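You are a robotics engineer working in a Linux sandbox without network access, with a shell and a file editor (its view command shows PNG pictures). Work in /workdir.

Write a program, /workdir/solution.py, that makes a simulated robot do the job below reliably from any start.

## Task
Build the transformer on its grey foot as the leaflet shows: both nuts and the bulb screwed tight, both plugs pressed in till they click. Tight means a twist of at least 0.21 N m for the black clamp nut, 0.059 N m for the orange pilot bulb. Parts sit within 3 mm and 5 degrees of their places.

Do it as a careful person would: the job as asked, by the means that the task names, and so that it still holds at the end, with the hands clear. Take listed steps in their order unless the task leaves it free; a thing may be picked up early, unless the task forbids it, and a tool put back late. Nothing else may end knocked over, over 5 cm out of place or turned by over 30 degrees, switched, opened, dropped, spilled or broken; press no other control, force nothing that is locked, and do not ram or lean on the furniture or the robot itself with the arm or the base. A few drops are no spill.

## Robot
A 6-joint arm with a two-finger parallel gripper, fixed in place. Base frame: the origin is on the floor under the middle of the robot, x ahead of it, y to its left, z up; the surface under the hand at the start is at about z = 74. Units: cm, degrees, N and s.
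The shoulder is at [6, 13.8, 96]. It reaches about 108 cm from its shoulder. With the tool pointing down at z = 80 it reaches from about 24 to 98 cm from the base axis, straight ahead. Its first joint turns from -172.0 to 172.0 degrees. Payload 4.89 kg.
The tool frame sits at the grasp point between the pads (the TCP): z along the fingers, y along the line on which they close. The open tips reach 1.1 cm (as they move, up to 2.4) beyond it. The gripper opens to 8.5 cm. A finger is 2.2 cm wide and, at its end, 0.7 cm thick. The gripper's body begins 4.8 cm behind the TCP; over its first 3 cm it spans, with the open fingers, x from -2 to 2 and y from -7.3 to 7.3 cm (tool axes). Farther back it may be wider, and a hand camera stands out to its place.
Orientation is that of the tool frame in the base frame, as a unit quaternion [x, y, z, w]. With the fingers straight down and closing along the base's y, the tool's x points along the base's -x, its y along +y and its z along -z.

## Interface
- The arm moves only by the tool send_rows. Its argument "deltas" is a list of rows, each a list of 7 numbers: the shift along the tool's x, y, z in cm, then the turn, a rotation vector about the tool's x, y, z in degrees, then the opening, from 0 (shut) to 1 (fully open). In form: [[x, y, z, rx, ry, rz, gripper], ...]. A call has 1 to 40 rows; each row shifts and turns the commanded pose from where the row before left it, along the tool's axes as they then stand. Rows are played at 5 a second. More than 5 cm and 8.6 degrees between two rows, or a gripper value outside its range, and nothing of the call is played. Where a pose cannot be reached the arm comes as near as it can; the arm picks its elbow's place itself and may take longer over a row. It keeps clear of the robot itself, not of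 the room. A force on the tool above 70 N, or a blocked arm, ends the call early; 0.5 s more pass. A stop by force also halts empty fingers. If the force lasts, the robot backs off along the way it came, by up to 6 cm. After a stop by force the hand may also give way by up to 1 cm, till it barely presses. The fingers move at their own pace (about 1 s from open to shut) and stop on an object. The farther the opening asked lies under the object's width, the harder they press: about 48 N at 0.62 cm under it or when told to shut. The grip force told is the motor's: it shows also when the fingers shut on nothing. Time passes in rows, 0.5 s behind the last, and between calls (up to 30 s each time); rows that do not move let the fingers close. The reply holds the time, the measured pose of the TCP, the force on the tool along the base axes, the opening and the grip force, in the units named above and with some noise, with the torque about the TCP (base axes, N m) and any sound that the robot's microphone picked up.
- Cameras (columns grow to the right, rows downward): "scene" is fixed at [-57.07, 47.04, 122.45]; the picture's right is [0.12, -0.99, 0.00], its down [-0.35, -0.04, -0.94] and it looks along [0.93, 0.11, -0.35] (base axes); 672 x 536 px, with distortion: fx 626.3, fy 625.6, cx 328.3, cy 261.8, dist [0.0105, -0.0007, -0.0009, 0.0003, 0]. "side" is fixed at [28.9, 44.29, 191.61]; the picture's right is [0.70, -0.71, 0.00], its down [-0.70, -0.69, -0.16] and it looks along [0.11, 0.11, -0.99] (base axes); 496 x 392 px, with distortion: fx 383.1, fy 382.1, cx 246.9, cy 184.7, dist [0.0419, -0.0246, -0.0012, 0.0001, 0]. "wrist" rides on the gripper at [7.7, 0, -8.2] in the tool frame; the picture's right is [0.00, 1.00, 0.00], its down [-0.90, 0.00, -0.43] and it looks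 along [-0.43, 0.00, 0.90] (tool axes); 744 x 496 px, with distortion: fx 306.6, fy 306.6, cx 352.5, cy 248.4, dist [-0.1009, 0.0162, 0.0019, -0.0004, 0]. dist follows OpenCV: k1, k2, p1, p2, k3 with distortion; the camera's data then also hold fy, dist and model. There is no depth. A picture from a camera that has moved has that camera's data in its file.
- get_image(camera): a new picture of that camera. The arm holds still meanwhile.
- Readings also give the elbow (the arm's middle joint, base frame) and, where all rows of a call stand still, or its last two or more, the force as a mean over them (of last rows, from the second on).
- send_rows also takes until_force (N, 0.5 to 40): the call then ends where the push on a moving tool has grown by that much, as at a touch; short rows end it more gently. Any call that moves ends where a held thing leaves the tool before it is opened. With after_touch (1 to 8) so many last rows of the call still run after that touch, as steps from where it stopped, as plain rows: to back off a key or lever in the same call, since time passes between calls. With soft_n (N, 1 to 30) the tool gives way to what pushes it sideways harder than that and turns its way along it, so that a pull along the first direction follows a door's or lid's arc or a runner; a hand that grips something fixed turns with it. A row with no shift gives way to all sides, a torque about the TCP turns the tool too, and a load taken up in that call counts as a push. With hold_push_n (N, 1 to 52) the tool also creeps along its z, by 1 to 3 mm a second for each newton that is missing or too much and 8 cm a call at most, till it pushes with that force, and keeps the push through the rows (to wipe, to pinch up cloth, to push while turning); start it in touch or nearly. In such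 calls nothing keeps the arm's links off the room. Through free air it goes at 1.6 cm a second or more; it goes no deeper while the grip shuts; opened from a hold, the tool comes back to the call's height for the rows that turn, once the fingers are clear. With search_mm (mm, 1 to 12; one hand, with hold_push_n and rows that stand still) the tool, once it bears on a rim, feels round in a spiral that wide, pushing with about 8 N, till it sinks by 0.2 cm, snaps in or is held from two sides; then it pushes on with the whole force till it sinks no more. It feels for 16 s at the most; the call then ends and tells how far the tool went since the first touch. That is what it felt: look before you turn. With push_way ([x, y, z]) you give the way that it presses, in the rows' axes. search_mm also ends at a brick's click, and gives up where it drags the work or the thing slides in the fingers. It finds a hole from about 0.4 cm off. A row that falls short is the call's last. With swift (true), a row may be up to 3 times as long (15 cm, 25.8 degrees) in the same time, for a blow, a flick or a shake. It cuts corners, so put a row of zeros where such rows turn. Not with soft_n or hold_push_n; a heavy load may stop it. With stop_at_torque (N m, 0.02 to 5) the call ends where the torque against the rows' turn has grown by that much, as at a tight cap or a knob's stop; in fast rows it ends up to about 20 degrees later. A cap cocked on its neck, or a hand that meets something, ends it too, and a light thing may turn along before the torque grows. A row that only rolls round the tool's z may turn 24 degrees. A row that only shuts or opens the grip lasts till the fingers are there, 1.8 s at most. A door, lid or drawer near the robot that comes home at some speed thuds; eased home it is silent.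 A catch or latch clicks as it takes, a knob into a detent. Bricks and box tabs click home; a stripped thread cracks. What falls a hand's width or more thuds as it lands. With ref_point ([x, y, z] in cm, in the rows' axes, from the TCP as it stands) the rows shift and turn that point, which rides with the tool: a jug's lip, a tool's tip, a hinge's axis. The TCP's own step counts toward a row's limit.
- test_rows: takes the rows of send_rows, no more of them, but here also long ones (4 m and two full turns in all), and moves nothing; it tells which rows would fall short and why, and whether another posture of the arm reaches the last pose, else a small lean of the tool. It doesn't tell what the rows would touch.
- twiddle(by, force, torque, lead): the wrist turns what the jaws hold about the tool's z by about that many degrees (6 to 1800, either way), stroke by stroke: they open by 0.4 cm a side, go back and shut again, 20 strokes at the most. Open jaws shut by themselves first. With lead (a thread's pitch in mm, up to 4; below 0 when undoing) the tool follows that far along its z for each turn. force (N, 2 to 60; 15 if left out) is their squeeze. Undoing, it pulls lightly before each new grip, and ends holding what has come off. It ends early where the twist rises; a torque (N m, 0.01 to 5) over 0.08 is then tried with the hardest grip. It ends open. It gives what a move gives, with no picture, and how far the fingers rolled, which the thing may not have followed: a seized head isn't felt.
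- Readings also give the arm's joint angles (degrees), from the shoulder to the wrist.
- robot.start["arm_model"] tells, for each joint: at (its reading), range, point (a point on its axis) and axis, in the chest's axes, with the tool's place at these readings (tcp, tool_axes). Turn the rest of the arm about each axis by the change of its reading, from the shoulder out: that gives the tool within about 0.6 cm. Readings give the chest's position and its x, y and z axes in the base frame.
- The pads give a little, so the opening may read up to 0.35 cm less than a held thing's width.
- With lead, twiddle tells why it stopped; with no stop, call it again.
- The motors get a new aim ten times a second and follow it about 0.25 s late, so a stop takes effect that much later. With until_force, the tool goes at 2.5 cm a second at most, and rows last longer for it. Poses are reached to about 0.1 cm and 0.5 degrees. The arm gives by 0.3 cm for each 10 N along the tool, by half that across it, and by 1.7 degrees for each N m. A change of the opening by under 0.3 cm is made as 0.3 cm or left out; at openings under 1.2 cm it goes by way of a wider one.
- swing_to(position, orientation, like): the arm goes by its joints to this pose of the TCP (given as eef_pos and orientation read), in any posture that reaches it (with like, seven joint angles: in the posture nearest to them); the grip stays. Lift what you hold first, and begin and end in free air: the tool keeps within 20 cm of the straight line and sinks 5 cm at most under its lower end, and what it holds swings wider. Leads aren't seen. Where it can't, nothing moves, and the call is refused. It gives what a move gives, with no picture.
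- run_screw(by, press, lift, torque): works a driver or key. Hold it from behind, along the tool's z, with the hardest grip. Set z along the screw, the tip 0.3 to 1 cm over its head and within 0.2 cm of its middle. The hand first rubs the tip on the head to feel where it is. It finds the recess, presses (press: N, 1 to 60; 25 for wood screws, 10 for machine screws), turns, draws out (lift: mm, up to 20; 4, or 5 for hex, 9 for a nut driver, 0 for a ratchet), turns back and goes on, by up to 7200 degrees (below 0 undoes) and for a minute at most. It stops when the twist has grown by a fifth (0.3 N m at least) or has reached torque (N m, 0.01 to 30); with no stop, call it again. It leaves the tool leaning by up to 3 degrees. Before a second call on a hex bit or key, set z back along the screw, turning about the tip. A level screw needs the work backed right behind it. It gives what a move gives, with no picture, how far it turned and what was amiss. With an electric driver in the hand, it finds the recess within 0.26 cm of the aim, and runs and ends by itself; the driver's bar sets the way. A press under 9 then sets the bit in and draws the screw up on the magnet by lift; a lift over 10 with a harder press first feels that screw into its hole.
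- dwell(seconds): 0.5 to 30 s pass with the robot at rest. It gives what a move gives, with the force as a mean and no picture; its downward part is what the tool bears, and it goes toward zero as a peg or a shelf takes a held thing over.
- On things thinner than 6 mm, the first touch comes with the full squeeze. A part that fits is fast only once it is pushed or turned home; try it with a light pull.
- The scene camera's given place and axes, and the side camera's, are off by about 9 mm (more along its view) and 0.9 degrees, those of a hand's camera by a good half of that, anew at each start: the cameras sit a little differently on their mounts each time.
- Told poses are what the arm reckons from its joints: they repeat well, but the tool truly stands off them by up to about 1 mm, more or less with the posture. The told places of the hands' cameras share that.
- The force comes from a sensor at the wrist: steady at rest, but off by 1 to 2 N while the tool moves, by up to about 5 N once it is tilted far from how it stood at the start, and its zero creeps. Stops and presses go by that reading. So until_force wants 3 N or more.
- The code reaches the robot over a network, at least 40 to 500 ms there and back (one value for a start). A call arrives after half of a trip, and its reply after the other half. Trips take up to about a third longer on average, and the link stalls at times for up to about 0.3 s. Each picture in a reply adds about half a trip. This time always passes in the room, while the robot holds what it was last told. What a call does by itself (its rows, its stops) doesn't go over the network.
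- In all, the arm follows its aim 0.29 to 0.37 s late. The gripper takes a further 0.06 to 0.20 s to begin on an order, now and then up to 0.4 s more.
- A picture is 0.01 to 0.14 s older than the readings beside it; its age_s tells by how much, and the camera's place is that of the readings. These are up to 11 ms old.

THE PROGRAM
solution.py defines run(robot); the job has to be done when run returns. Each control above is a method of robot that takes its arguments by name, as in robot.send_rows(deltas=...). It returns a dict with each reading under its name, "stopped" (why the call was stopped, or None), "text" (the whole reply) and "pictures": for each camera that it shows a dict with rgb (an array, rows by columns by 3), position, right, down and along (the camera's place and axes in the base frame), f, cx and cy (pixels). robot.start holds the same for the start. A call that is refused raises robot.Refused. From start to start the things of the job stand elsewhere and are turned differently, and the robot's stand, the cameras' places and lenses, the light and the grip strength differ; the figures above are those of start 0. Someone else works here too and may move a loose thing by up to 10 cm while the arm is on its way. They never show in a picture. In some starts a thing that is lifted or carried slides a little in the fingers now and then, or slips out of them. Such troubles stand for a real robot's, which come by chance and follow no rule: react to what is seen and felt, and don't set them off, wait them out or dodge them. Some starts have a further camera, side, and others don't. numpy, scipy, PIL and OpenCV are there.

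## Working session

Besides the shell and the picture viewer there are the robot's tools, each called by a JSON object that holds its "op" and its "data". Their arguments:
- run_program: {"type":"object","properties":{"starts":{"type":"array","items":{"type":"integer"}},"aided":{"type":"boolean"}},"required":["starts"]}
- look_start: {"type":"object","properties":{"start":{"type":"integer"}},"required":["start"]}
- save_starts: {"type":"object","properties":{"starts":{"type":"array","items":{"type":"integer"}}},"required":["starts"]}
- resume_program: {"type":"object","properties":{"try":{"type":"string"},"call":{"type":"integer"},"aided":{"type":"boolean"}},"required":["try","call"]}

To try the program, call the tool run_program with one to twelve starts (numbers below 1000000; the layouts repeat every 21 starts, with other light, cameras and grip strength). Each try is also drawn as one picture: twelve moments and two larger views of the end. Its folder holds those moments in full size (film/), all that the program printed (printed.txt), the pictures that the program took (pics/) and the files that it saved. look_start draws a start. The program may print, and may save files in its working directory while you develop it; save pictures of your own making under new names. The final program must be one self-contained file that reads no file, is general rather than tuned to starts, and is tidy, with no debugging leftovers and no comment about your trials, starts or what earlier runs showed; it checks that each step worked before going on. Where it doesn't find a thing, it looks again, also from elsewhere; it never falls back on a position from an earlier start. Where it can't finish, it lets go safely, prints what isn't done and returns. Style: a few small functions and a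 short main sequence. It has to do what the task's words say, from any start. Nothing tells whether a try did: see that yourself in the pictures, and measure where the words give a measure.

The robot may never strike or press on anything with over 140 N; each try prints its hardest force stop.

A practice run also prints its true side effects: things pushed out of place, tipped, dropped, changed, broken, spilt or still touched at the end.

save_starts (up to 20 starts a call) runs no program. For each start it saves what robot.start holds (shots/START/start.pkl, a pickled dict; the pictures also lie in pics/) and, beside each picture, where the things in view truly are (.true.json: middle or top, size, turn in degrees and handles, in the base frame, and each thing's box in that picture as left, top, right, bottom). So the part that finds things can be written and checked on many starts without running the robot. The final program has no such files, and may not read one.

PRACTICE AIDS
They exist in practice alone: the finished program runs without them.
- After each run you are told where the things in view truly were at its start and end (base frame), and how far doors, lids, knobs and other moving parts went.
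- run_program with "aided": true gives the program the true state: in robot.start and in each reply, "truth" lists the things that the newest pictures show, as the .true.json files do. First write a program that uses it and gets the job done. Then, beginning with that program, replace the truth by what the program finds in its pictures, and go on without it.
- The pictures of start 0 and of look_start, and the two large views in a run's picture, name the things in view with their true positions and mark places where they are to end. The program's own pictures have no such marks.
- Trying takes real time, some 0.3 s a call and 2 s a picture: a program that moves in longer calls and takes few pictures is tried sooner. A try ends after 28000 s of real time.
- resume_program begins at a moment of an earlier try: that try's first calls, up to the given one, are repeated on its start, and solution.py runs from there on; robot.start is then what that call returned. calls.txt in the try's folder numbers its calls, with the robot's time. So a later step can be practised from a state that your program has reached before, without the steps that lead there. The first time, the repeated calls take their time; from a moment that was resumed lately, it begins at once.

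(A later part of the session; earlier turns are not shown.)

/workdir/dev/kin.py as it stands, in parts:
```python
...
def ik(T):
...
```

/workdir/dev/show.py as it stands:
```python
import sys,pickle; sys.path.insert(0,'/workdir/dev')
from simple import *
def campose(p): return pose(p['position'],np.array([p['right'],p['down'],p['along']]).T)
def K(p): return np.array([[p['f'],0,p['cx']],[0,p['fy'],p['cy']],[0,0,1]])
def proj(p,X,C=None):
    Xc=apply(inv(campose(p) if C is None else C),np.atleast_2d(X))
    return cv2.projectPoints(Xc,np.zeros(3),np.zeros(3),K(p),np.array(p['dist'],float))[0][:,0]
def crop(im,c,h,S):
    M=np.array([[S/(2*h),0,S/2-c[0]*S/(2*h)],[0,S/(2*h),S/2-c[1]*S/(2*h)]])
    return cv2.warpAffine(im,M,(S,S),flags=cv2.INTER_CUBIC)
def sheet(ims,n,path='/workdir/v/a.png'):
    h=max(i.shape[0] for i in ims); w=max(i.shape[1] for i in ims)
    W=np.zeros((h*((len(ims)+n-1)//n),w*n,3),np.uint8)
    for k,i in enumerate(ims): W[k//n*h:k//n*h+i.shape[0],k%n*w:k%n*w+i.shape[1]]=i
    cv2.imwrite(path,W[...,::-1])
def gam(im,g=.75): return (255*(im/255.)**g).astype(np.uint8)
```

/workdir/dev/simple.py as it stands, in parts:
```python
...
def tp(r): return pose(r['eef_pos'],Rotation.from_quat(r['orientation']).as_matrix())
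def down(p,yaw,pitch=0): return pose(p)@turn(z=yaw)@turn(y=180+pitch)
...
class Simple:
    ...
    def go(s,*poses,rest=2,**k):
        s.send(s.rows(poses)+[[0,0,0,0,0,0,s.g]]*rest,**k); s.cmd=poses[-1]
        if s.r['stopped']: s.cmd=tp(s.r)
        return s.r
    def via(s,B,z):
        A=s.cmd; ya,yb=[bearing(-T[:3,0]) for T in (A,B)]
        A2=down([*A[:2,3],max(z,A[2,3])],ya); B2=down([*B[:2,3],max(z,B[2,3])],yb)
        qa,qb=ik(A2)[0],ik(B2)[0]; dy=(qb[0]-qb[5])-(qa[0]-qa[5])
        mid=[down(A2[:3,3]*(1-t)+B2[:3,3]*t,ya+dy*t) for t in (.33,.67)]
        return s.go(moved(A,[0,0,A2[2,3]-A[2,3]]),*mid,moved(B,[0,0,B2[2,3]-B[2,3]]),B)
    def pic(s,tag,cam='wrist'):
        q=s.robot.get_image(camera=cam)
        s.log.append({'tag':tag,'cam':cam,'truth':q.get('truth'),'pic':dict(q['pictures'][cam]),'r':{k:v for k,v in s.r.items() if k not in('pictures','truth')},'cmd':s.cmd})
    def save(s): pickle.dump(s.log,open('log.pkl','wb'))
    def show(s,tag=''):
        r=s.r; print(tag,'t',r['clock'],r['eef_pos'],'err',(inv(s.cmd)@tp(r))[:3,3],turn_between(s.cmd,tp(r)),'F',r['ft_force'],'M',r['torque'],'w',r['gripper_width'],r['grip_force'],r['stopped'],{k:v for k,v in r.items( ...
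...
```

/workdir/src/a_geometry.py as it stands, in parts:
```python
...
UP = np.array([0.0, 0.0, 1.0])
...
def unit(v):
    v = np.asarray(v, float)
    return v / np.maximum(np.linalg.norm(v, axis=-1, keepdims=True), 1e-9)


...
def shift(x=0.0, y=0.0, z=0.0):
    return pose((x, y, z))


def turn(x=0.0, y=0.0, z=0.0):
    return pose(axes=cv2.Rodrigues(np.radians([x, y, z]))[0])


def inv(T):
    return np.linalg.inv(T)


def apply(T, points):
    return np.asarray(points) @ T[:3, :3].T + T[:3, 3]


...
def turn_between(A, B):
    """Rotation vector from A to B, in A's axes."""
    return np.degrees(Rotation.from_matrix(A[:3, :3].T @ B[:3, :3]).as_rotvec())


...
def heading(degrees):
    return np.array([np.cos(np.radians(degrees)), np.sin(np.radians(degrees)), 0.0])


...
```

View /workdir/v/a.png

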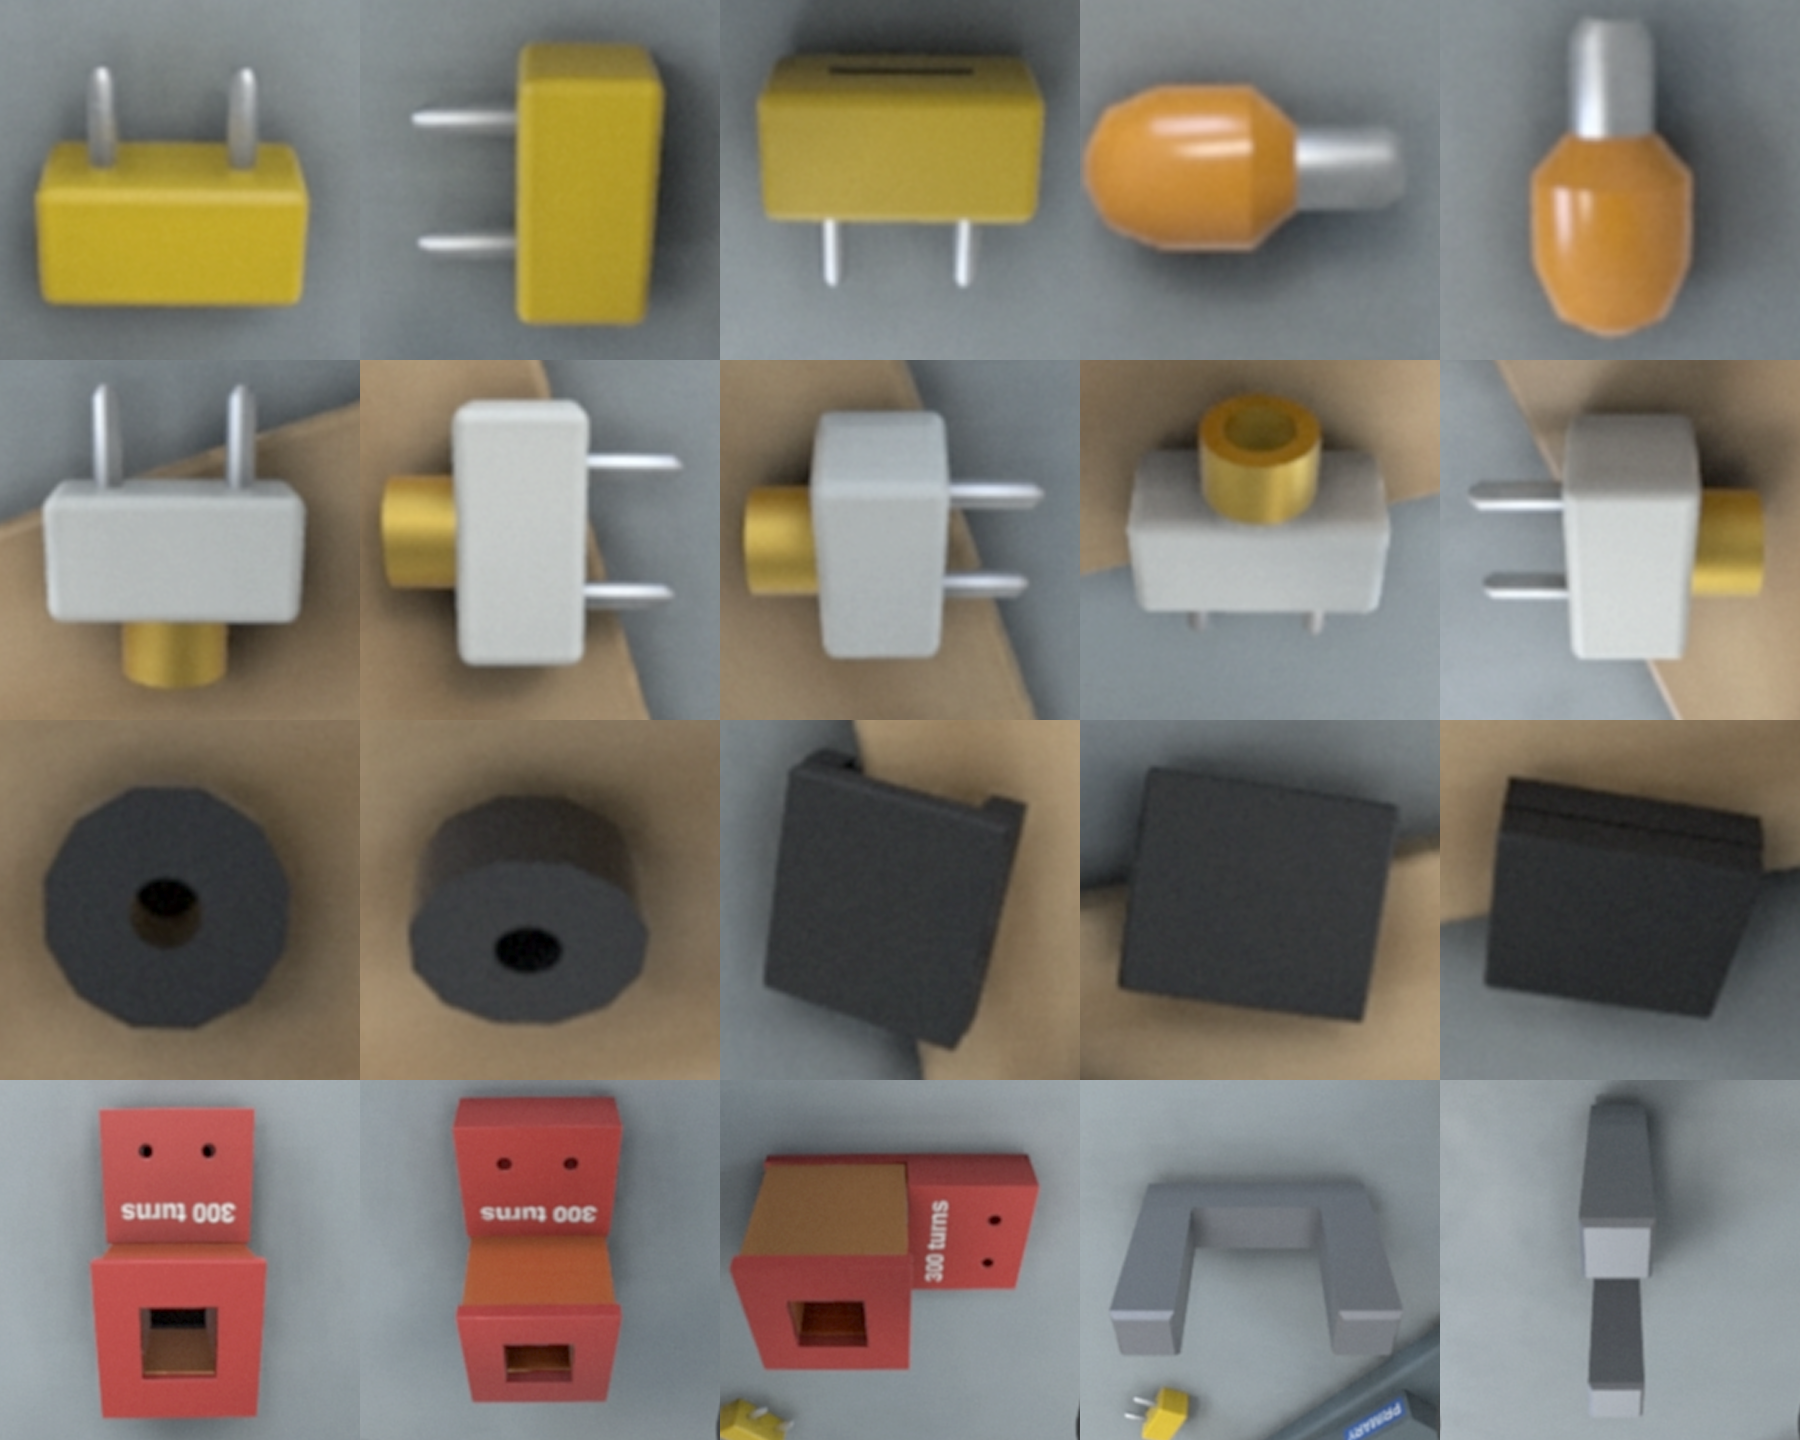

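```bash
cd /workdir; tail -22 runs/004_start6/calls.txt; cat > solution.py <<'E'
import sys; sys.path.insert(0,'/workdir/dev')
from simple import *
def run(robot):
    s=Simple(robot)
    s.via(down([20,40,100],90),100); s.show()
    s.via(down([-2,36,98],122),98); s.show('open')
    s.cmd=tp(s.r)
    s.via(down([20,40,100],90),100); s.show()
    s.g=0; s.go(s.cmd,rest=8); s.show('shut')
    s.g=1; s.via(down([-2,36,98],122),98); s.show('opening'); print(s.r['text'])
    s.cmd=tp(s.r)
    for g,yaw in ((1,90),(1,0),(.25,0),(.25,90)):
        s.g=g; s.go(s.cmd,rest=6); s.via(down([-10,34,101],yaw+32),98); s.go(s.cmd,rest=6); s.show(); s.pic('hand','scene')
    s.g=1; s.go(s.cmd,rest=6)
    s.via(down([20,40,104],90),104)
    for x,y,z,yaw,p in ((20,45,112,90,-50),(45,45,112,90,-50),(45,45,122,90,-55),(60,35,112,45,-50),(65,25,112,0,-45)):
        s.go(down([x,y,z],yaw,p)); s.show(); s.pic('room')
    s.save()
E
```

```text
104 245.6 s send_rows
105 245.7 s get_image
106 248.7 s send_rows
107 248.9 s get_image
108 251.9 s send_rows
109 252.0 s get_image
110 255.1 s send_rows
111 255.2 s get_image
112 258.2 s send_rows
113 258.3 s get_image
114 261.4 s send_rows
115 263.6 s send_rows
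116 263.7 s get_image
117 267.7 s send_rows
118 269.9 s send_rows
119 270.0 s get_image
120 273.3 s send_rows
121 275.4 s send_rows
122 275.6 s get_image
123 279.6 s send_rows
124 281.8 s send_rows
125 281.9 s get_image
```

{"op": "run_program", "data": {"starts": [6]}}

```text
start 6: the program ran to its end; ended at 58 s after 33 calls; force stops 0; side effects: none; picture: runs/005_start6/film.png
truly, at the start (base frame, cm): transformer foot middle [40.1, 60.5, 81.3], turned -3.0 degrees; iron core middle [29.6, 42.4, 77.9], turned -54.0 degrees; blue coil middle [-4.0, 40.0, 77.2], turned -30.0 degrees; red coil middle [54.3, 32.2, 76.6], turned -29.0 degrees; iron yoke middle [15.8, 55.4, 75.9], turned -6.0 degrees; rubber saddle middle [17.2, 69.1, 75.2], turned 80.0 degrees; clamp bar middle [4.3, 71.1, 76.2], turned 10.0 degrees; black clamp nut middle [68.8, 58.7, 75.7], turned -39.0 degrees; black clamp nut middle [94.2, 54.4, 75.7], turned 81.0 degrees; yellow link plug middle [45.3, 45.9, 74.9], turned -171.0 degrees; white bulb holder middle [70.4, 50.3, 75.8], turned 98.0 degrees; orange pilot bulb middle [56.8, 55.0, 74.9], turned 153.0 degrees; left transformer parts board middle [6.3, 59.2, 74.8], turned 10.0 degrees
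truly, at the end (base frame, cm): transformer foot middle [40.1, 60.5, 81.3], turned -3.0 degrees; iron core middle [29.6, 42.4, 77.9], turned -54.0 degrees; blue coil middle [-4.0, 40.0, 77.2], turned -30.0 degrees; red coil middle [54.3, 32.2, 76.6], turned -29.0 degrees; iron yoke middle [15.8, 55.4, 75.9], turned -6.0 degrees; rubber saddle middle [17.2, 69.1, 75.2], turned 80.0 degrees; clamp bar middle [4.3, 71.1, 76.2], turned 10.0 degrees; black clamp nut middle [68.8, 58.7, 75.7], turned -39.0 degrees; black clamp nut middle [94.2, 54.4, 75.7], turned 81.0 degrees; yellow link plug middle [45.3, 45.9, 74.9], turned -171.0 degrees; white bulb holder middle [70.4, 50.3, 75.8], turned 98.0 degrees; orange pilot bulb middle [56.8, 55.0, 74.9], turned 153.0 degrees
w 0.0 33.2 None {'mean force': [-0.19, -0.03, 0.47]}
opening t 13.0 [5.46, 37.4, 98.87] err [ 2.77 -7.07 -0.87] [-0.06 -0.1  11.06] F [-0.2, 0.1, 0.6] M [0.0, 0.0, -0.01] w 8.52 0.1 None {'out of reach, approached as far as the arm can': "row 2 (row 2: the arm would meet the robot's body; short by 3.7 cm and 5.0 degrees)"}
clock: 13.0
eef_pos: [5.46, 37.4, 98.87]
orientation: [0.824, -0.567, -0.001, 0.0]
ft_force: [-0.2, 0.1, 0.6]
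torque: [0.0, 0.0, -0.01]
gripper_width: 8.52
grip_force: 0.1
joint angles: [69.8, -16.1, 0.0, 126.7, 110.6, 89.9, -41.1]
elbow: [1.3, -10.8, 136.81]
out of reach, approached as far as the arm can: row 2 (row 2: the arm would meet the robot's body; short by 3.7 cm and 5.0 degrees)
joints allow a turn about the tool's z of: [210.0, -130.0]
chest position: [0.01, -0.01, 96.0]
chest axes: [[1.0, 0.0, 0.0], [0.0, 1.0, 0.0], [0.0, 0.0, 1.0]]
 t 18.5 [5.36, 37.37, 98.96] err [  5.28 -14.81   2.04] [-0.06 -0.1  11.06] F [-0.3, 0.2, 0.4] M [0.01, -0.01, -0.01] w 8.52 0.0 None {'mean force': [-0.31, -0.1, 0.04]}
 t 27.0 [5.39, 37.36, 98.89] err [-14.83  -5.31   2.11] [ 0.03 -0.11 10.91] F [0.3, 0.5, 0.2] M [-0.05, 0.05, 0.0] w 8.52 0.0 None {'mean force': [0.23, 0.41, 0.18]}
 t 34.7 [5.39, 37.35, 98.89] err [-14.83  -5.31   2.11] [ 0.03 -0.11 10.91] F [0.4, 0.4, 0.2] M [-0.03, 0.07, 0.0] w 2.12 0.1 None {'mean force': [0.17, 0.43, 0.18]}
 t 43.2 [5.38, 37.36, 98.89] err [  5.3  -14.82   2.11] [ 0.04 -0.16 10.81] F [-0.1, 0.1, -0.1] M [0.0, 0.0, -0.01] w 2.12 0.1 None {'mean force': [-0.11, 0.2, -0.16]}
 t 48.5 [5.37, 37.36, 99.19] err [14.72 14.63  2.38] [ -9.24  49.25 -19.82] F [-0.3, -0.9, 0.2] M [0.14, 0.0, -0.03] w 8.52 0.0 None {'out of reach, approached as far as the arm can': "row 1 (row 1: the arm would meet the robot's body; short by 1.3 cm and 7.0 degrees)"}
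 t 51.1 [28.7, 46.39, 99.12] err [ 8.97 16.3   9.34] [ -9.24  49.25 -19.82] F [-0.9, -0.5, 0.7] M [0.08, -0.11, 0.0] w 8.52 0.0 None {'mean force': [-0.1, 0.05, 0.95]}
 t 53.1 [25.94, 53.54, 105.56] err [ 8.57 19.06 16.43] [-10.88  49.55 -18.9 ] F [0.2, -0.6, 0.1] M [0.1, 0.02, -0.01] w 8.52 0.0 None {'mean force': [-0.33, -0.16, 0.42]}
 t 55.6 [45.04, 45.83, 106.84] err [ 5.83 18.24  1.08] [ 11.37  28.61 -44.38] F [0.5, 0.0, -0.3] M [0.13, 0.06, 0.01] w 8.52 0.0 None {'mean force': [1.15, 0.04, 0.08]}
 t 58.2 [51.95, 41.58, 114.48] err [  7.47  16.58 -10.98] [ 21.05  -9.34 -49.05] F [-1.2, 1.9, -0.9] M [0.1, -0.16, -0.09] w 8.52 0.1 None {'mean force': [-0.82, 1.5, -0.39]}
```

```bash
cd /workdir; python3 - <<'E'
import sys; sys.path.insert(0,'dev')
from show import *
L=pickle.load(open('runs/005_start6/log.pkl','rb'))
ims=[gam(crop(l['pic']['rgb'],proj(l['pic'],apply(tp(l['r']),[0,0,-12]))[0],210,420)) for l in L[:4]]
ims+=[gam(cv2.resize(cv2.imread(f'shots/{s}/pics/000_side.png')[...,::-1],(420,332))) for s in (2,9,17,42)]
sheet(ims,4)
E
cat > solution.py <<'E'
import sys; sys.path.insert(0,'/workdir/dev')
from simple import *
def run(robot):
    s=Simple(robot)
    s.via(down([60,14,100],0),100)
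    def rowto(A,B): return [*map(float,(inv(A)@B)[:3,3]),*map(float,turn_between(A,B)),1.0]
    for z in (80,100):
      for b in (-140,-110,-90,-60,-30,0,30,60,80,100,120,140,170):
        P=[s.cmd]
        for t in (.25,.5,.75,1): P.append(down([6,0,100]+heading(b*t)*60,b*t))
        P.append(down([6,0,z]+heading(b)*60,b)); n=len(P)-1
        rs=list(range(58,16,-2))
        for r in rs: P.append(down([6,0,z]+heading(b)*r,b))
        q=robot.test_rows(deltas=[rowto(A,B) for A,B in zip(P,P[1:])])
        t=q.get('would fall short','')
        k=int(t.split('(row ')[1].split(':')[0]) if '(row ' in t else None
        print(z,b,rs[k-n-1] if k and k>n else k,ik(P[k])[0].round() if k else '',t[t.find('(')+8:][:70])
E
```

```text
(no output)
```

View /workdir/v/a.png

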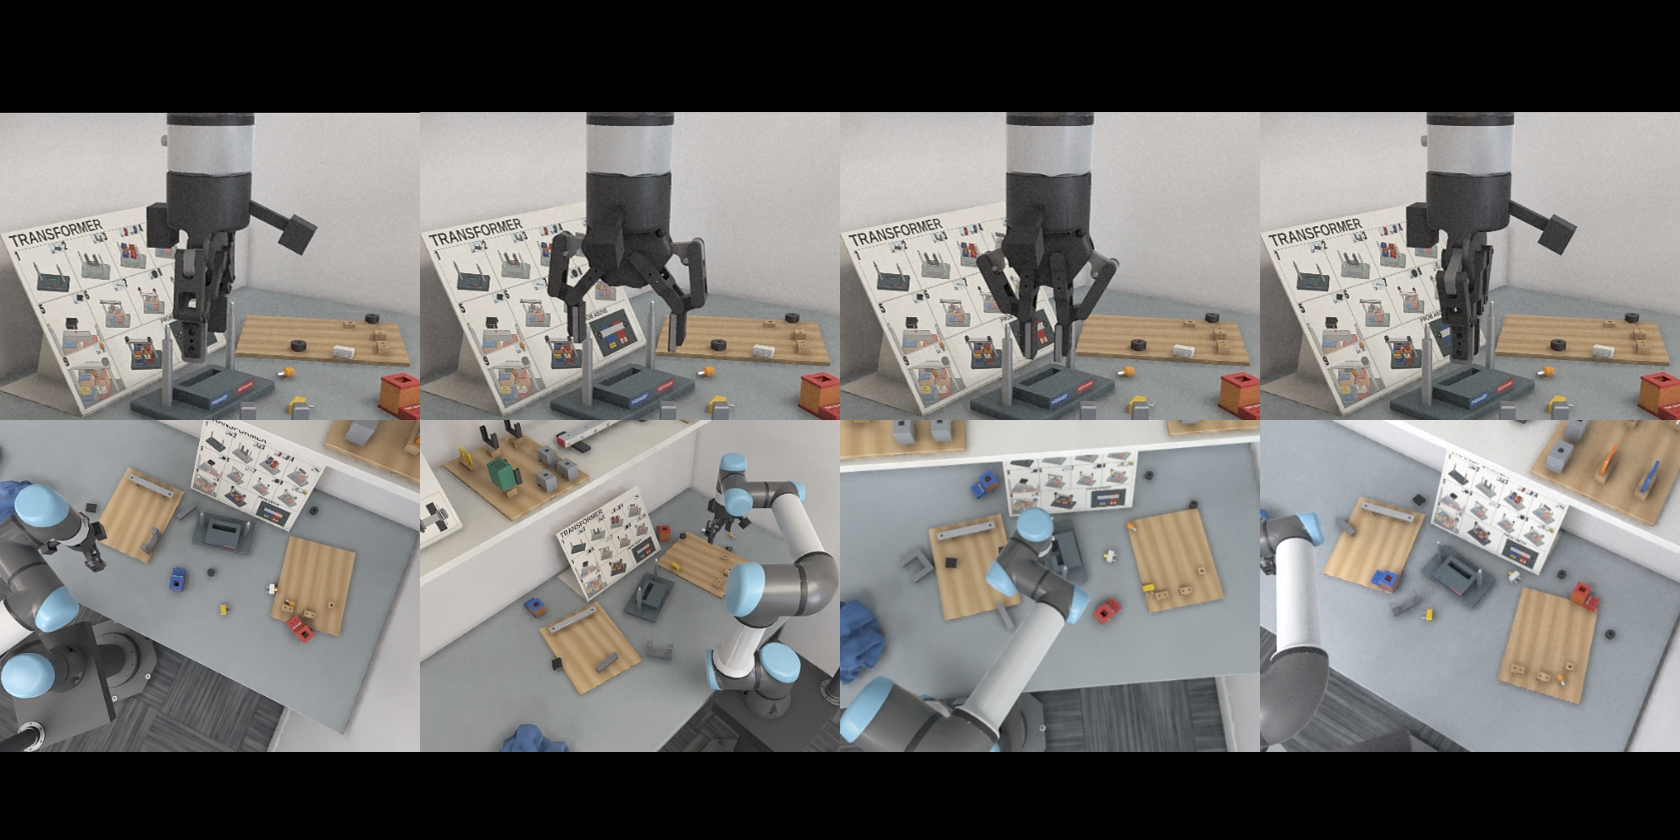

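{"op": "run_program", "data": {"starts": [6], "aided": true}}

```text
start 6: the program ran to its end; ended at 8 s after 27 calls; force stops 0; side effects: none; picture: runs/006_start6/film.png
truly, at the start (base frame, cm): transformer foot middle [40.1, 60.5, 81.3], turned -3.0 degrees; iron core middle [29.6, 42.4, 77.9], turned -54.0 degrees; blue coil middle [-4.0, 40.0, 77.2], turned -30.0 degrees; red coil middle [54.3, 32.2, 76.6], turned -29.0 degrees; iron yoke middle [15.8, 55.4, 75.9], turned -6.0 degrees; rubber saddle middle [17.2, 69.1, 75.2], turned 80.0 degrees; clamp bar middle [4.3, 71.1, 76.2], turned 10.0 degrees; black clamp nut middle [68.8, 58.7, 75.7], turned -39.0 degrees; black clamp nut middle [94.2, 54.4, 75.7], turned 81.0 degrees; yellow link plug middle [45.3, 45.9, 74.9], turned -171.0 degrees; white bulb holder middle [70.4, 50.3, 75.8], turned 98.0 degrees; orange pilot bulb middle [56.8, 55.0, 74.9], turned 153.0 degrees; left transformer parts board middle [6.3, 59.2, 74.8], turned 10.0 degrees
truly, at the end (base frame, cm): transformer foot middle [40.1, 60.5, 81.3], turned -3.0 degrees; iron core middle [29.6, 42.4, 77.9], turned -54.0 degrees; blue coil middle [-4.0, 40.0, 77.2], turned -30.0 degrees; red coil middle [54.3, 32.2, 76.6], turned -29.0 degrees; iron yoke middle [15.8, 55.4, 75.9], turned -6.0 degrees; rubber saddle middle [17.2, 69.1, 75.2], turned 80.0 degrees; clamp bar middle [4.3, 71.1, 76.2], turned 10.0 degrees; black clamp nut middle [68.8, 58.7, 75.7], turned -39.0 degrees; black clamp nut middle [94.2, 54.4, 75.7], turned 81.0 degrees; yellow link plug middle [45.3, 45.9, 74.9], turned -171.0 degrees; white bulb holder middle [70.4, 50.3, 75.8], turned 98.0 degrees; orange pilot bulb middle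 [56.8, 55.0, 74.9], turned 153.0 degrees
0. 149.  90. -31.]  the arm would meet the robot's body; short by 0.5 cm and 0.0 degrees;
80 -30 26 [-61. -11. 160. 149.  90. -31.]  the arm would meet the robot's body; short by 0.5 cm and 0.0 degrees;
80 0 26 [-31. -11. 160. 149.  90. -31.]  the arm would meet the robot's body; short by 0.5 cm and 0.0 degrees;
80 30 26 [ -1. -11. 160. 149.  90. -31.]  the arm would meet the robot's body; short by 0.4 cm and 0.0 degrees;
80 60 26 [ 29. -11. 160. 149.  90. -31.]  the arm would meet the robot's body; short by 0.4 cm and 0.0 degrees;
80 80 26 [ 49. -11. 160. 149.  90. -31.]  the arm would meet the robot's body; short by 0.4 cm and 0.0 degrees;
80 100 26 [ 69. -11. 160. 149.  90. -31.]  the arm would meet the robot's body; short by 0.4 cm and 0.0 degrees;
80 120 26 [ 89. -11. 160. 149.  90. -31.]  the arm would meet the robot's body; short by 0.4 cm and 0.0 degrees;
80 140 4 [127.  16.  93. 109.  90. -13.] the arm would meet the robot's body; short by 1.3 cm and 1.0 degrees; 
80 170 4 [157.  16.  93. 109.  90. -13.] the arm would meet the robot's body; short by 31.9 cm and 31.0 degrees
100 -140 3 [-118.   16.   93.  109.   90.  -13.] the arm would meet the robot's body; short by 6.1 cm and 6.0 degrees; 
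100 -110 4 [-123.   16.   93.  109.   90.  -13.] the arm would meet the robot's body; short by 11.0 cm and 10.0 degrees
100 -90 42 [-109.   -9.  120.  111.   90.  -19.]  the arm would meet the robot's body; short by 0.8 cm and 0.0 degrees;
100 -60 18 [-108.  -59.  140.   80.   90.  -48.]  the arm would meet the robot's body; short by 0.4 cm and 0.0 degrees;
100 -30 18 [-78. -59. 140.  80.  90. -48.]  the arm would meet the robot's body; short by 0.4 cm and 0.0 degrees;
100 0 18 [-48. -59. 140.  80.  90. -48.]  the arm would meet the robot's body; short by 0.4 cm and 0.0 degrees;
100 30 None  
100 60 34 [ 37. -23. 129. 106.  90. -23.]  the arm would meet the robot's body; short by 1.6 cm and 0.0 degrees;
100 80 36 [ 58. -19. 127. 108.  90. -22.]  the arm would meet the robot's body; short by 1.9 cm and 0.0 degrees;
100 100 38 [ 79. -16. 125. 109.  90. -21.]  the arm would meet the robot's body; short by 2.0 cm and 0.0 degrees;
100 120 44 [102.  -6. 117. 111.  90. -18.]  the arm would meet the robot's body; short by 1.0 cm and 0.0 degrees;
100 140 4 [127.  16.  93. 109.  90. -13.] the arm would meet the robot's body; short by 1.3 cm and 1.0 degrees; 
100 170 4 [157.  16.  93. 109.  90. -13.] the arm would meet the robot's body; short by 31.9 cm and 31.0 degrees
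```

```bash
cd /workdir; cat runs/006*/printed.txt
```

```text
80 -140 3 [-118.   16.   93.  109.   90.  -13.] the arm would meet the robot's body; short by 6.1 cm and 6.0 degrees; 
80 -110 4 [-123.   16.   93.  109.   90.  -13.] the arm would meet the robot's body; short by 11.0 cm and 10.0 degrees
80 -90 40 [-109.   10.  139.  149.   90.  -19.]  the arm would meet the robot's body; short by 0.9 cm and 0.0 degrees;
80 -60 26 [-91. -11. 160. 149.  90. -31.]  the arm would meet the robot's body; short by 0.5 cm and 0.0 degrees;
80 -30 26 [-61. -11. 160. 149.  90. -31.]  the arm would meet the robot's body; short by 0.5 cm and 0.0 degrees;
80 0 26 [-31. -11. 160. 149.  90. -31.]  the arm would meet the robot's body; short by 0.5 cm and 0.0 degrees;
80 30 26 [ -1. -11. 160. 149.  90. -31.]  the arm would meet the robot's body; short by 0.4 cm and 0.0 degrees;
80 60 26 [ 29. -11. 160. 149.  90. -31.]  the arm would meet the robot's body; short by 0.4 cm and 0.0 degrees;
80 80 26 [ 49. -11. 160. 149.  90. -31.]  the arm would meet the robot's body; short by 0.4 cm and 0.0 degrees;
80 100 26 [ 69. -11. 160. 149.  90. -31.]  the arm would meet the robot's body; short by 0.4 cm and 0.0 degrees;
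80 120 26 [ 89. -11. 160. 149.  90. -31.]  the arm would meet the robot's body; short by 0.4 cm and 0.0 degrees;
80 140 4 [127.  16.  93. 109.  90. -13.] the arm would meet the robot's body; short by 1.3 cm and 1.0 degrees; 
80 170 4 [157.  16.  93. 109.  90. -13.] the arm would meet the robot's body; short by 31.9 cm and 31.0 degrees
100 -140 3 [-118.   16.   93.  109.   90.  -13.] the arm would meet the robot's body; short by 6.1 cm and 6.0 degrees; 
100 -110 4 [-123.   16.   93.  109.   90.  -13.] the arm would meet the robot's body; short by 11.0 cm and 10.0 degrees
100 -90 42 [-109.   -9.  120.  111.   90.  -19.]  the arm would meet the robot's body; short by 0.8 cm and 0.0 degrees;
100 -60 18 [-108.  -59.  140.   80.   90.  -48.]  the arm would meet the robot's body; short by 0.4 cm and 0.0 degrees;
100 -30 18 [-78. -59. 140.  80.  90. -48.]  the arm would meet the robot's body; short by 0.4 cm and 0.0 degrees;
100 0 18 [-48. -59. 140.  80.  90. -48.]  the arm would meet the robot's body; short by 0.4 cm and 0.0 degrees;
100 30 None  
100 60 34 [ 37. -23. 129. 106.  90. -23.]  the arm would meet the robot's body; short by 1.6 cm and 0.0 degrees;
100 80 36 [ 58. -19. 127. 108.  90. -22.]  the arm would meet the robot's body; short by 1.9 cm and 0.0 degrees;
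100 100 38 [ 79. -16. 125. 109.  90. -21.]  the arm would meet the robot's body; short by 2.0 cm and 0.0 degrees;
100 120 44 [102.  -6. 117. 111.  90. -18.]  the arm would meet the robot's body; short by 1.0 cm and 0.0 degrees;
100 140 4 [127.  16.  93. 109.  90. -13.] the arm would meet the robot's body; short by 1.3 cm and 1.0 degrees; 
100 170 4 [157.  16.  93. 109.  90. -13.] the arm would meet the robot's body; short by 31.9 cm and 31.0 degrees
```

```bash
cd /workdir
cat > src/b_shapes.py <<'E'
from a_geometry import *

# ---------------------------------------------------------------- shapes: unions of convex solids


def block(x, y, z, bevel=0.0):
    """Corners of a box; each extent is a half width or a (from, to) pair."""
    spans = np.array([(-e, e) if np.isscalar(e) else e for e in (x, y, z)], float)
    signs = np.array(list(itertools.product((-1, 1), repeat=3)))
    inner = spans.mean(1) + signs * (np.ptp(spans, axis=1) / 2 - bevel)
    if not bevel:
        return inner
    ways = unit([w for w in itertools.product((0, 1), repeat=3) if any(w)])
    return (inner[:, None] + bevel * signs[:, None] * ways).reshape(-1, 3)


def ring(radius, z, x=0.0, y=0.0, sides=16):
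    return np.array([radius * heading((i + 0.5) * 360 / sides) + (x, y, z) for i in range(sides)])


def lathe(*profile, **where):
    """Corners of a round solid from (radius, z) pairs."""
    return np.vstack([ring(radius, z, **where) for radius, z in profile])


def frame(outer, hole, z):
    """Four boxes around a rectangular hole; outer and hole are (x from, x to, y from, y to)."""
    (a, b, c, d), (e, f, g, h) = outer, hole
    return [block((a, b), (c, g), z), block((a, b), (h, d), z), block((a, e), (g, h), z), block((f, b), (g, h), z)]


def spaced(a, b, step):
    count = max(1, round(np.linalg.norm(b - a) / step))
    return a + (b - a) * ((np.arange(count) + 0.5) / count)[:, None]


class Body:
    """Convex solids, for tests of depth and of sight."""

    def __init__(self, solids):
        self.hulls = [ConvexHull(corners) for corners in solids]
        planes = [np.unique(hull.equations.round(5), axis=0) for hull in self.hulls]
        self.first = np.cumsum([0] + [len(p) for p in planes[:-1]])
        self.planes = np.vstack(planes).astype(np.float32)
        self.corners = np.vstack([hull.points[hull.vertices] for hull in self.hulls])
        self.middle = (self.corners.min(0) + self.corners.max(0)) / 2
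        self.radius = np.linalg.norm(self.corners - self.middle, axis=1).max()

    def heights(self, points):
        return points.astype(np.float32) @ self.planes[:, :3].T + self.planes[:, 3]

    def distance(self, points):
        """Roughly how far each point lies outside (below 0: inside)."""
        return np.maximum.reduceat(self.heights(points), self.first, axis=-1).min(-1)

    def hides(self, points, eye, grown=-0.01):
        """Whether the body stands between each point and the eye."""
        start, end = self.heights(points) - grown, self.heights(eye) - grown
        crossing = start / np.where(start == end, 1e-9, start - end)
        enter = np.maximum.reduceat(np.where(start > 0, np.where(end > 0, 2, crossing), 0), self.first, axis=1)
        leave = np.minimum.reduceat(np.where((end > 0) & (start <= 0), crossing, 1), self.first, axis=1)
        return (enter < leave).any(1)


class Shape(Body):
    """A body with what a camera sees of it: points on its edges and coloured points on its skin."""

    def __init__(self, solids, rims=(), step=0.25):
        super().__init__([corners for _, corners in solids])
        edges = [e for hull in self.hulls for e in self.hull_edges(hull, step)]
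        edges = np.array(edges)
        edges = [*edges[self.exposed(edges)]]
        for corners, normal in rims:
            for a, b in zip(corners, np.roll(corners, 1, axis=0)):
                edges += [(p, unit(b - a), normal, normal) for p in spaced(a, b, step)]
        self.edge, self.along, self.left, self.right = np.array(edges, float).transpose(1, 0, 2)
        bend = (self.left * self.right).sum(1)
        self.sharp = (bend < 0.6) | (bend > 0.9999)
        skin = [(p, normal, colour) for hull, (colour, _) in zip(self.hulls, solids)
                for p, normal in self.hull_skin(hull, 2 * step)]
        points, normals, colours = map(np.array, zip(*skin))
        outside = self.distance(points + 0.05 * normals) > 0
        self.skin, self.normal, self.colour = points[outside], normals[outside], colours[outside]

    @staticmethod
    def hull_edges(hull, step):
        for i, others in enumerate(hull.neighbors):
            for k, j in enumerate(others):
                left, right = hull.equations[[i, j], :3]
                if i < j and left @ right < 0.9998:
                    a, b = hull.points[np.delete(hull.simplices[i], k)]
                    if np.linalg.norm(b - a) > 0.4 * step:
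                        yield from ((p, unit(b - a), left, right) for p in spaced(a, b, step))

    @staticmethod
    def hull_skin(hull, step):
        triangles = hull.points[hull.simplices]
        areas = np.linalg.norm(np.cross(*(triangles[:, 1:] - triangles[:, :1]).transpose(1, 0, 2)), axis=1) / 2
        count = int(hull.area / step ** 2) + 1
        which = np.searchsorted(np.cumsum(areas), (np.arange(count) + 0.5) / count * areas.sum())
        u, v = (np.arange(count) * [[0.7548777], [0.5698403]] + 0.3) % 1
        shares = np.array([1 - np.sqrt(u), np.sqrt(u) * (1 - v), np.sqrt(u) * v]).T
        return zip((triangles[which] * shares[..., None]).sum(1), hull.equations[which, :3])

    def exposed(self, edges):
        """Leaves out edges that are buried or that only seam two flush solids."""
        points, along, left, _ = edges.transpose(1, 0, 2)
        probes = [points + 0.03 * (c * left + s * np.cross(along, left))
                  for c, s, _ in map(heading, np.arange(2.5, 360, 5))]
        inside = sum(self.distance(p) < 0 for p in probes)
        return (inside != 36) & (inside < 70)

    def outline(self, eye):
        """Indices of the edge points that show from the eye, given in the shape's axes."""
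        sight = unit(eye - self.edge)
        left, right = (sight * self.left).sum(1), (sight * self.right).sum(1)
        facing = np.where(self.sharp, np.maximum(left, right) > 0.1, left * right < 0)
        chosen = np.flatnonzero(facing)
        return chosen[~self.hides(self.edge[chosen] + 0.03 * unit(self.left + self.right)[chosen], eye)]

    def face(self, eye):
        """Indices of the skin points that show from the eye."""
        chosen = np.flatnonzero((unit(eye - self.skin) * self.normal).sum(1) > 0.2)
        return chosen[~self.hides(self.skin[chosen] + 0.03 * self.normal[chosen], eye)]


def finger_drop(width):
    """How much farther than when open the finger tips reach at this opening."""
    return np.sqrt(5.715 ** 2 - (width / 2 - 0.49) ** 2) - 4.304


def hand_solids(width):
    """The gripper and its camera in the tool's axes; the first two solids are the finger tips."""
    y, z = width / 2, finger_drop(width) * 0.94
    swing = np.radians(41.1) - np.arcsin((y - 0.49) / 5.715)
    knuckle = (3.06 + 3.18 * np.cos(swing - 0.13), -8.34 + 3.18 * np.sin(swing - 0.13))

    def link(half, *joints):
        return np.array([(x, a + 0.62 * c, b + 0.62 * s) for a, b in joints for x in (-half, half)
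                         for c, s, _ in map(heading, range(0, 360, 60))])

    finger = [np.vstack([block(1.1, (y, y + 0.72), (z - 2.65, z + 1.1)), block(0.8, (y, y + 1.3), (z - 2.65, z - 1.4))]),
              link(1.35, (y + 0.8, z - 3.2), (y + 2.5, z - 4.04)),
              link(1.95, (1.27, -7.69), (y + 0.8, z - 3.38)),
              link(1.35, (y + 2.5, z - 4.04), knuckle, (3.06, -8.34))]
    camera = apply(shift(7.7, 0, -8.2) @ turn(y=-25.5), block(1.5, 1.5, (-3.2, -0.2)))
    return [*(solid * (1, side, 1) for solid in finger for side in (1, -1)),
            np.vstack([block(2.0, 2.2, (-7.8, -4.8)), block(2.0, 3.7, (-8.5, -7.0))]),
            np.vstack([block(2.0, 3.7, (-8.5, -7.4)), lathe((3.9, -9.6), (3.9, -20), sides=12)]),
            block((-5.9, -3), 1.8, (-12.3, -8.0)),
            np.vstack([camera, block((3, 4), 0.7, (-13, -11.5))])]
E
cat > dev/dims.py <<'E'
import sys; sys.path.insert(0,'/workdir/src')
from b_shapes import *
def foot(ph=1.5,bx=6.0,b0=-4.9,b1=4.4,bh=3.6,sx=4.56,sy=1.06,cy=1.8,px=8.3,pr=.75,pz=12.4,sr=.4,sz=14.6,X=11,Y=6.5):
    return Shape([('foot',block(X,Y,(0,ph),0.15)),*[('foot',b) for b in frame((-bx,bx,b0,b1),(-sx,sx,cy-sy,cy+sy),(ph,bh))],
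      *[('iron',lathe((pr,ph),(pr,pz),x=x,y=cy)) for x in(-px,px)],*[('iron',lathe((sr,pz),(sr,sz-.15),(sr-.12,sz),x=x,y=cy)) for x in(-px,px)]],step=.4)
def core(X=4.5,Y=1.,H=7.8,b=2.,xi=2.5,c=.15):
    return Shape([('iron',block(X,Y,(0,b))),*[('iron',np.vstack([block((xi,X),Y,(b,H-c)),block((xi+c,X-c),Y-c,(b,H))])*(s,1,1)) for s in(-1,1)]])
def coil(F=2.3,W=2.15,h=1.08,f=.3,H=5.2,tx=2.3,ty=6.1,tz=1.8,hx=.95,hy=4.9,hr=.21):
    fl=lambda r,z,c:[(c,b) for b in frame((-r,r,-r,r),(-h,h,-h,h),z)]
    return Shape([*fl(F,(0,f),'red'),*fl(W,(f,H-f),'copper'),*fl(F,(H-f,H),'red'),('red',block(tx,(-ty,-F),(0,tz)))],
      rims=[(ring(hr,tz,x,-hy,10),UP) for x in(-hx,hx)])
def yoke(X=4.5,Y=1.,Z=1.): return Shape([('iron',block(X,Y,Z))])
def saddle(X=1.8,Y=1.6,H=1.4,l=.8,yi=1.08): return Shape([('black',block(X,Y,(l,H))),*[('black',block(X,(yi,Y),(0,l))*(1,s,1)) for s in(-1,1)]])
def bar(X=9.7,Y=1.2,Z=.5,px=8.3,r=.47): return Shape([('iron',block(X,Y,Z))],rims=[(ring(r,s*Z,x),s*UP) for x in(-px,px) for s in(-1,1)])
def nut(R=1.52,Z=.8,r=.42): return Shape([('black',lathe((R,-Z),(R,Z),sides=12))],rims=[(ring(r,s*Z),s*UP) for s in(-1,1)],step=.2)
def pins(px,pr,pl): return [('steel',lathe((pr,0),(pr,.3-pl),(pr*.45,-pl),x=x,sides=12)) for x in(-px,px)]
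def yellow(X=1.8,Y=.9,H=1.8,px=.95,pr=.18,pl=1.4,b=.15): return Shape([('yellow',block(X,Y,(0,H),b)),*pins(px,pr,pl)],step=.15)
def white(X=1.8,Y=.9,H=1.8,px=.95,pr=.18,pl=1.4,b=.15,R=.78,S=2.8,r=.5): return Shape([('white',block(X,Y,(0,H),b)),*pins(px,pr,pl),('brass',lathe((R,H),(R,S)))],rims=[(ring(r,S),UP)],step=.15)
def bulb(r=.46,z1=1.2,r1=.5,R=.9,z2=1.7,z3=2.7,r4=.62,z4=3.3,r5=.2,z5=3.6): return Shape([('steel',lathe((r-.08,0),(r,.12),(r,z1))),('orange',lathe((r1,z1),(R,z2),(R,z3),(r4,z4),(r5,z5)))],step=.15)
E
cat > src/d_fit.py <<'E'
from b_shapes import *
MOUNT = shift(7.7, 0, -8.2) @ turn(y=-25.5) @ turn(z=90)
class View:
    """A picture freed of its distortion."""
    def __init__(self, picture, width=None):
        self.told = pose(picture["position"], Rotation.from_matrix(np.array([picture[a] for a in ("right", "down", "along")]).T).as_matrix())
        lens = np.array([[picture["f"], 0, picture["cx"]], [0, picture.get("fy", picture["f"]), picture["cy"]], [0, 0, 1]])
        rows, columns = picture["rgb"].shape[:2]
        self.f, self.centre = picture["f"], np.array([picture["cx"] + 40, picture["cy"] + 20])
        ideal = np.array([[self.f, 0, self.centre[0]], [0, self.f, self.centre[1]], [0, 0, 1]])
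        maps = cv2.initUndistortRectifyMap(lens, np.array(picture.get("dist", np.zeros(5)), float), None, ideal, (columns + 80, rows + 40), cv2.CV_32FC1)
        self.rgb = cv2.remap(np.ascontiguousarray(picture["rgb"]), *maps, cv2.INTER_CUBIC, borderMode=cv2.BORDER_REPLICATE)
        self.valid = (maps[0] > 2) & (maps[0] < columns - 3) & (maps[1] > 2) & (maps[1] < rows - 3)
        self.width=width; self.mount=np.eye(4)
        smooth=cv2.GaussianBlur(np.sqrt(self.rgb.astype(np.float32)+8),(0,0),0.7)
        self.dx=cv2.Sobel(smooth,-1,1,0,scale=1/8); self.dy=cv2.Sobel(smooth,-1,0,1,scale=1/8)
    @property
    def pose(self): return self.told@self.mount
    def project(self,P): return P[...,:2]/np.maximum(P[...,2:],1e-3)*self.f+self.centre
def sample(image,at,how=cv2.INTER_LINEAR):
    at=at.astype(np.float32)
    return cv2.remap(image,at if at.ndim==3 else at[:,None],None,how)
E
cat > dev/measure.py <<'E'
import sys; sys.path.insert(0,'/workdir/dev')
from show import *
from dims import *
from d_fit import *
import dims,inspect
from scipy.optimize import least_squares
from functools import lru_cache
hand=lru_cache(None)(lambda w:Body(hand_solids(w)[:10]))
def dT(p): return shift(*p[:3])@turn(*p[3:6])
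def matches(S,T,v,R):
    M=inv(v.pose)@T; eye=inv(M)[:3,3]; i=S.outline(eye)
    P=apply(M,S.edge[i]); u=v.project(P)
    ok=(sample(v.valid.astype(np.uint8),u,cv2.INTER_NEAREST)[:,0]>0)&~hand(round(v.width,1)).hides(apply(MOUNT@v.mount,P),(MOUNT@v.mount)[:3,3],.15)
    i,P,u=i[ok],P[ok],u[ok]
    if not len(i): return i,u,u,np.zeros(0)
    t=unit(v.project(P+.01*S.along[i]@M[:3,:3].T)-u); n=t[:,::-1]*(1,-1)
    s=np.arange(-R-.5,R+.51,.5); g=0
    for k in(-1,0,1):
        at=u[:,None]+s[None,:,None]*n[:,None]+k*t[:,None]
        g=g+sample(v.dx,at)*n[:,None,:1]+sample(v.dy,at)*n[:,None,1:]
    g=np.linalg.norm(g/3,axis=2)
    c=g[:,1:-1]; peak=(c>=g[:,:-2])&(c>g[:,2:])
    sc=np.where(peak,np.sqrt(c)*np.exp(-.5*(s[1:-1]/R)**2),0); k=sc.argmax(1); a=np.arange(len(k))
    l,m,r=g[a,k],g[a,k+1],g[a,k+2]; off=s[k+1]+.25*(l-r)/np.minimum(l-2*m+r,-1e-6)
    w=np.where(sc[a,k]>0,np.clip((m-.06)/.2,0,1),0); ok=w>0
    return i[ok],(u+off[:,None]*n)[ok],n[ok],w[ok]
def solve(items,Rs,mount=False,free=None,verbose=True):
    """items: list of dict(fn,kw,T,views)"""
    views={id(v):v for it in items for v in it['views']}.values()
    for R in Rs:
        rows=[];rhs=[];ws=[]; names=[]
        for j,it in enumerate(items): names+=[(j,k) for k in range(6)]+[(j,k) for k in it.get('free',[])]
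        N=len(names)+6
        for j,it in enumerate(items):
            S=it['fn'](**it['kw']); it['S']=S; D={}
            for k in it.get('free',[]):
                S2=it['fn'](**{**it['kw'],k:it['kw'][k]+.004})
                from scipy.spatial import cKDTree
                d,nn=cKDTree(np.c_[S2.edge,.05*(S2.left+S2.right)]).query(np.c_[S.edge,.05*(S.left+S.right)])
                D[k]=np.where(d[:,None]<.012,(S2.edge[nn]-S.edge)/.004,0)
            res=[]
            for v in it['views']:
                i,q,n,w=matches(S,it['T'],v,R)
                if not len(i): continue
                M=inv(v.pose)@it['T']; P=apply(M,S.edge[i]); r=((q-v.project(P))*n).sum(1)
                G=np.c_[n,-(n*P[:,:2]).sum(1)/P[:,2]]*v.f/P[:,2:]; Go=G@M[:3,:3]
                J=np.zeros((len(i),N)); o=names.index((j,0))
                J[:,o:o+3]=Go; J[:,o+3:o+6]=np.cross(S.edge[i],Go)*np.pi/180
                for k in D: J[:,names.index((j,k))]=(Go*D[k][i]).sum(1)
                J[:,-6:-3]=-G; J[:,-3:]=-np.cross(P,G)*np.pi/180
                rows.append(J);rhs.append(r);ws.append(w); res.append(r)
            it['res']=np.median(np.abs(np.concatenate(res)))
        J=np.vstack(rows);r=np.concatenate(rhs);w=np.concatenate(ws); x=np.zeros(N)
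        damp=np.ones(N)*1.; damp[len(names):]=1 if mount else 1e9
        for a,(j,k) in enumerate(names):
            if isinstance(k,str): damp[a]=30
            elif k>2: damp[a]=.1
        for _ in range(6):
            W=w/(1+((r-J@x)/(.25*R+.1))**2); x=np.linalg.solve(J.T@(J*W[:,None])+np.diag(damp),J.T@(W*r))
        for j,it in enumerate(items):
            o=names.index((j,0)); it['T']=it['T']@dT(x[o:o+6])
            for k in it.get('free',[]): it['kw'][k]+=x[names.index((j,k))]
        for v in views: v.mount=v.mount@dT(x[-6:])
    if verbose:
      for it in items: print(it['fn'].__name__,'res %.2f'%it['res'],it['T'][:3,3],Rotation.from_matrix(it['T'][:3,:3]).as_euler('ZYX',degrees=True),{k:round(float(it['kw'][k]),3) for k in it.get('free',[])})
      v=list(views)[0]; print('mount',v.mount[:3,3],turn_between(np.eye(4),v.mount))
def item(fn,T,views,**kw): return dict(fn=fn,T=T,views=views,kw={**{k:p.default for k,p in inspect.signature(fn).parameters.items()},**kw})
def draw(S,T,v,size=500,h=None,col=(0,255,0),g=.75):
    M=inv(v.pose)@T; u=v.project(apply(M,S.edge[S.outline(inv(M)[:3,3])]))
    c=(u.min(0)+u.max(0))/2; h=h or np.ptp(u,axis=0).max()*.58
    im=gam(crop(v.rgb,c,h,size),g)
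    for p in (u-c)*size/(2*h)+size/2: cv2.circle(im,(int(p[0]*8),int(p[1]*8)),6,col,-1,cv2.LINE_AA,3)
    return im
E
cat > dev/m1.py <<'E'
from measure import *
L=pickle.load(open('/workdir/runs/004_start6/log.pkl','rb'))
V={}
for l in L[:54]: V.setdefault(l['tag'],[]).append(View(l['pic'],l['r']['gripper_width']))
if __name__=='__main__':
  it=item(foot,shift(40.1,60.5,74)@turn(z=-3),V['foot'])
  S=foot()
  sheet([draw(S,it['T'],V['foot'][i],600) for i in (1,2,7)],3)
E
cd dev; time python3 m1.py
```

```text
real	0m1.763s
user	0m1.556s
sys	0m0.692s
```

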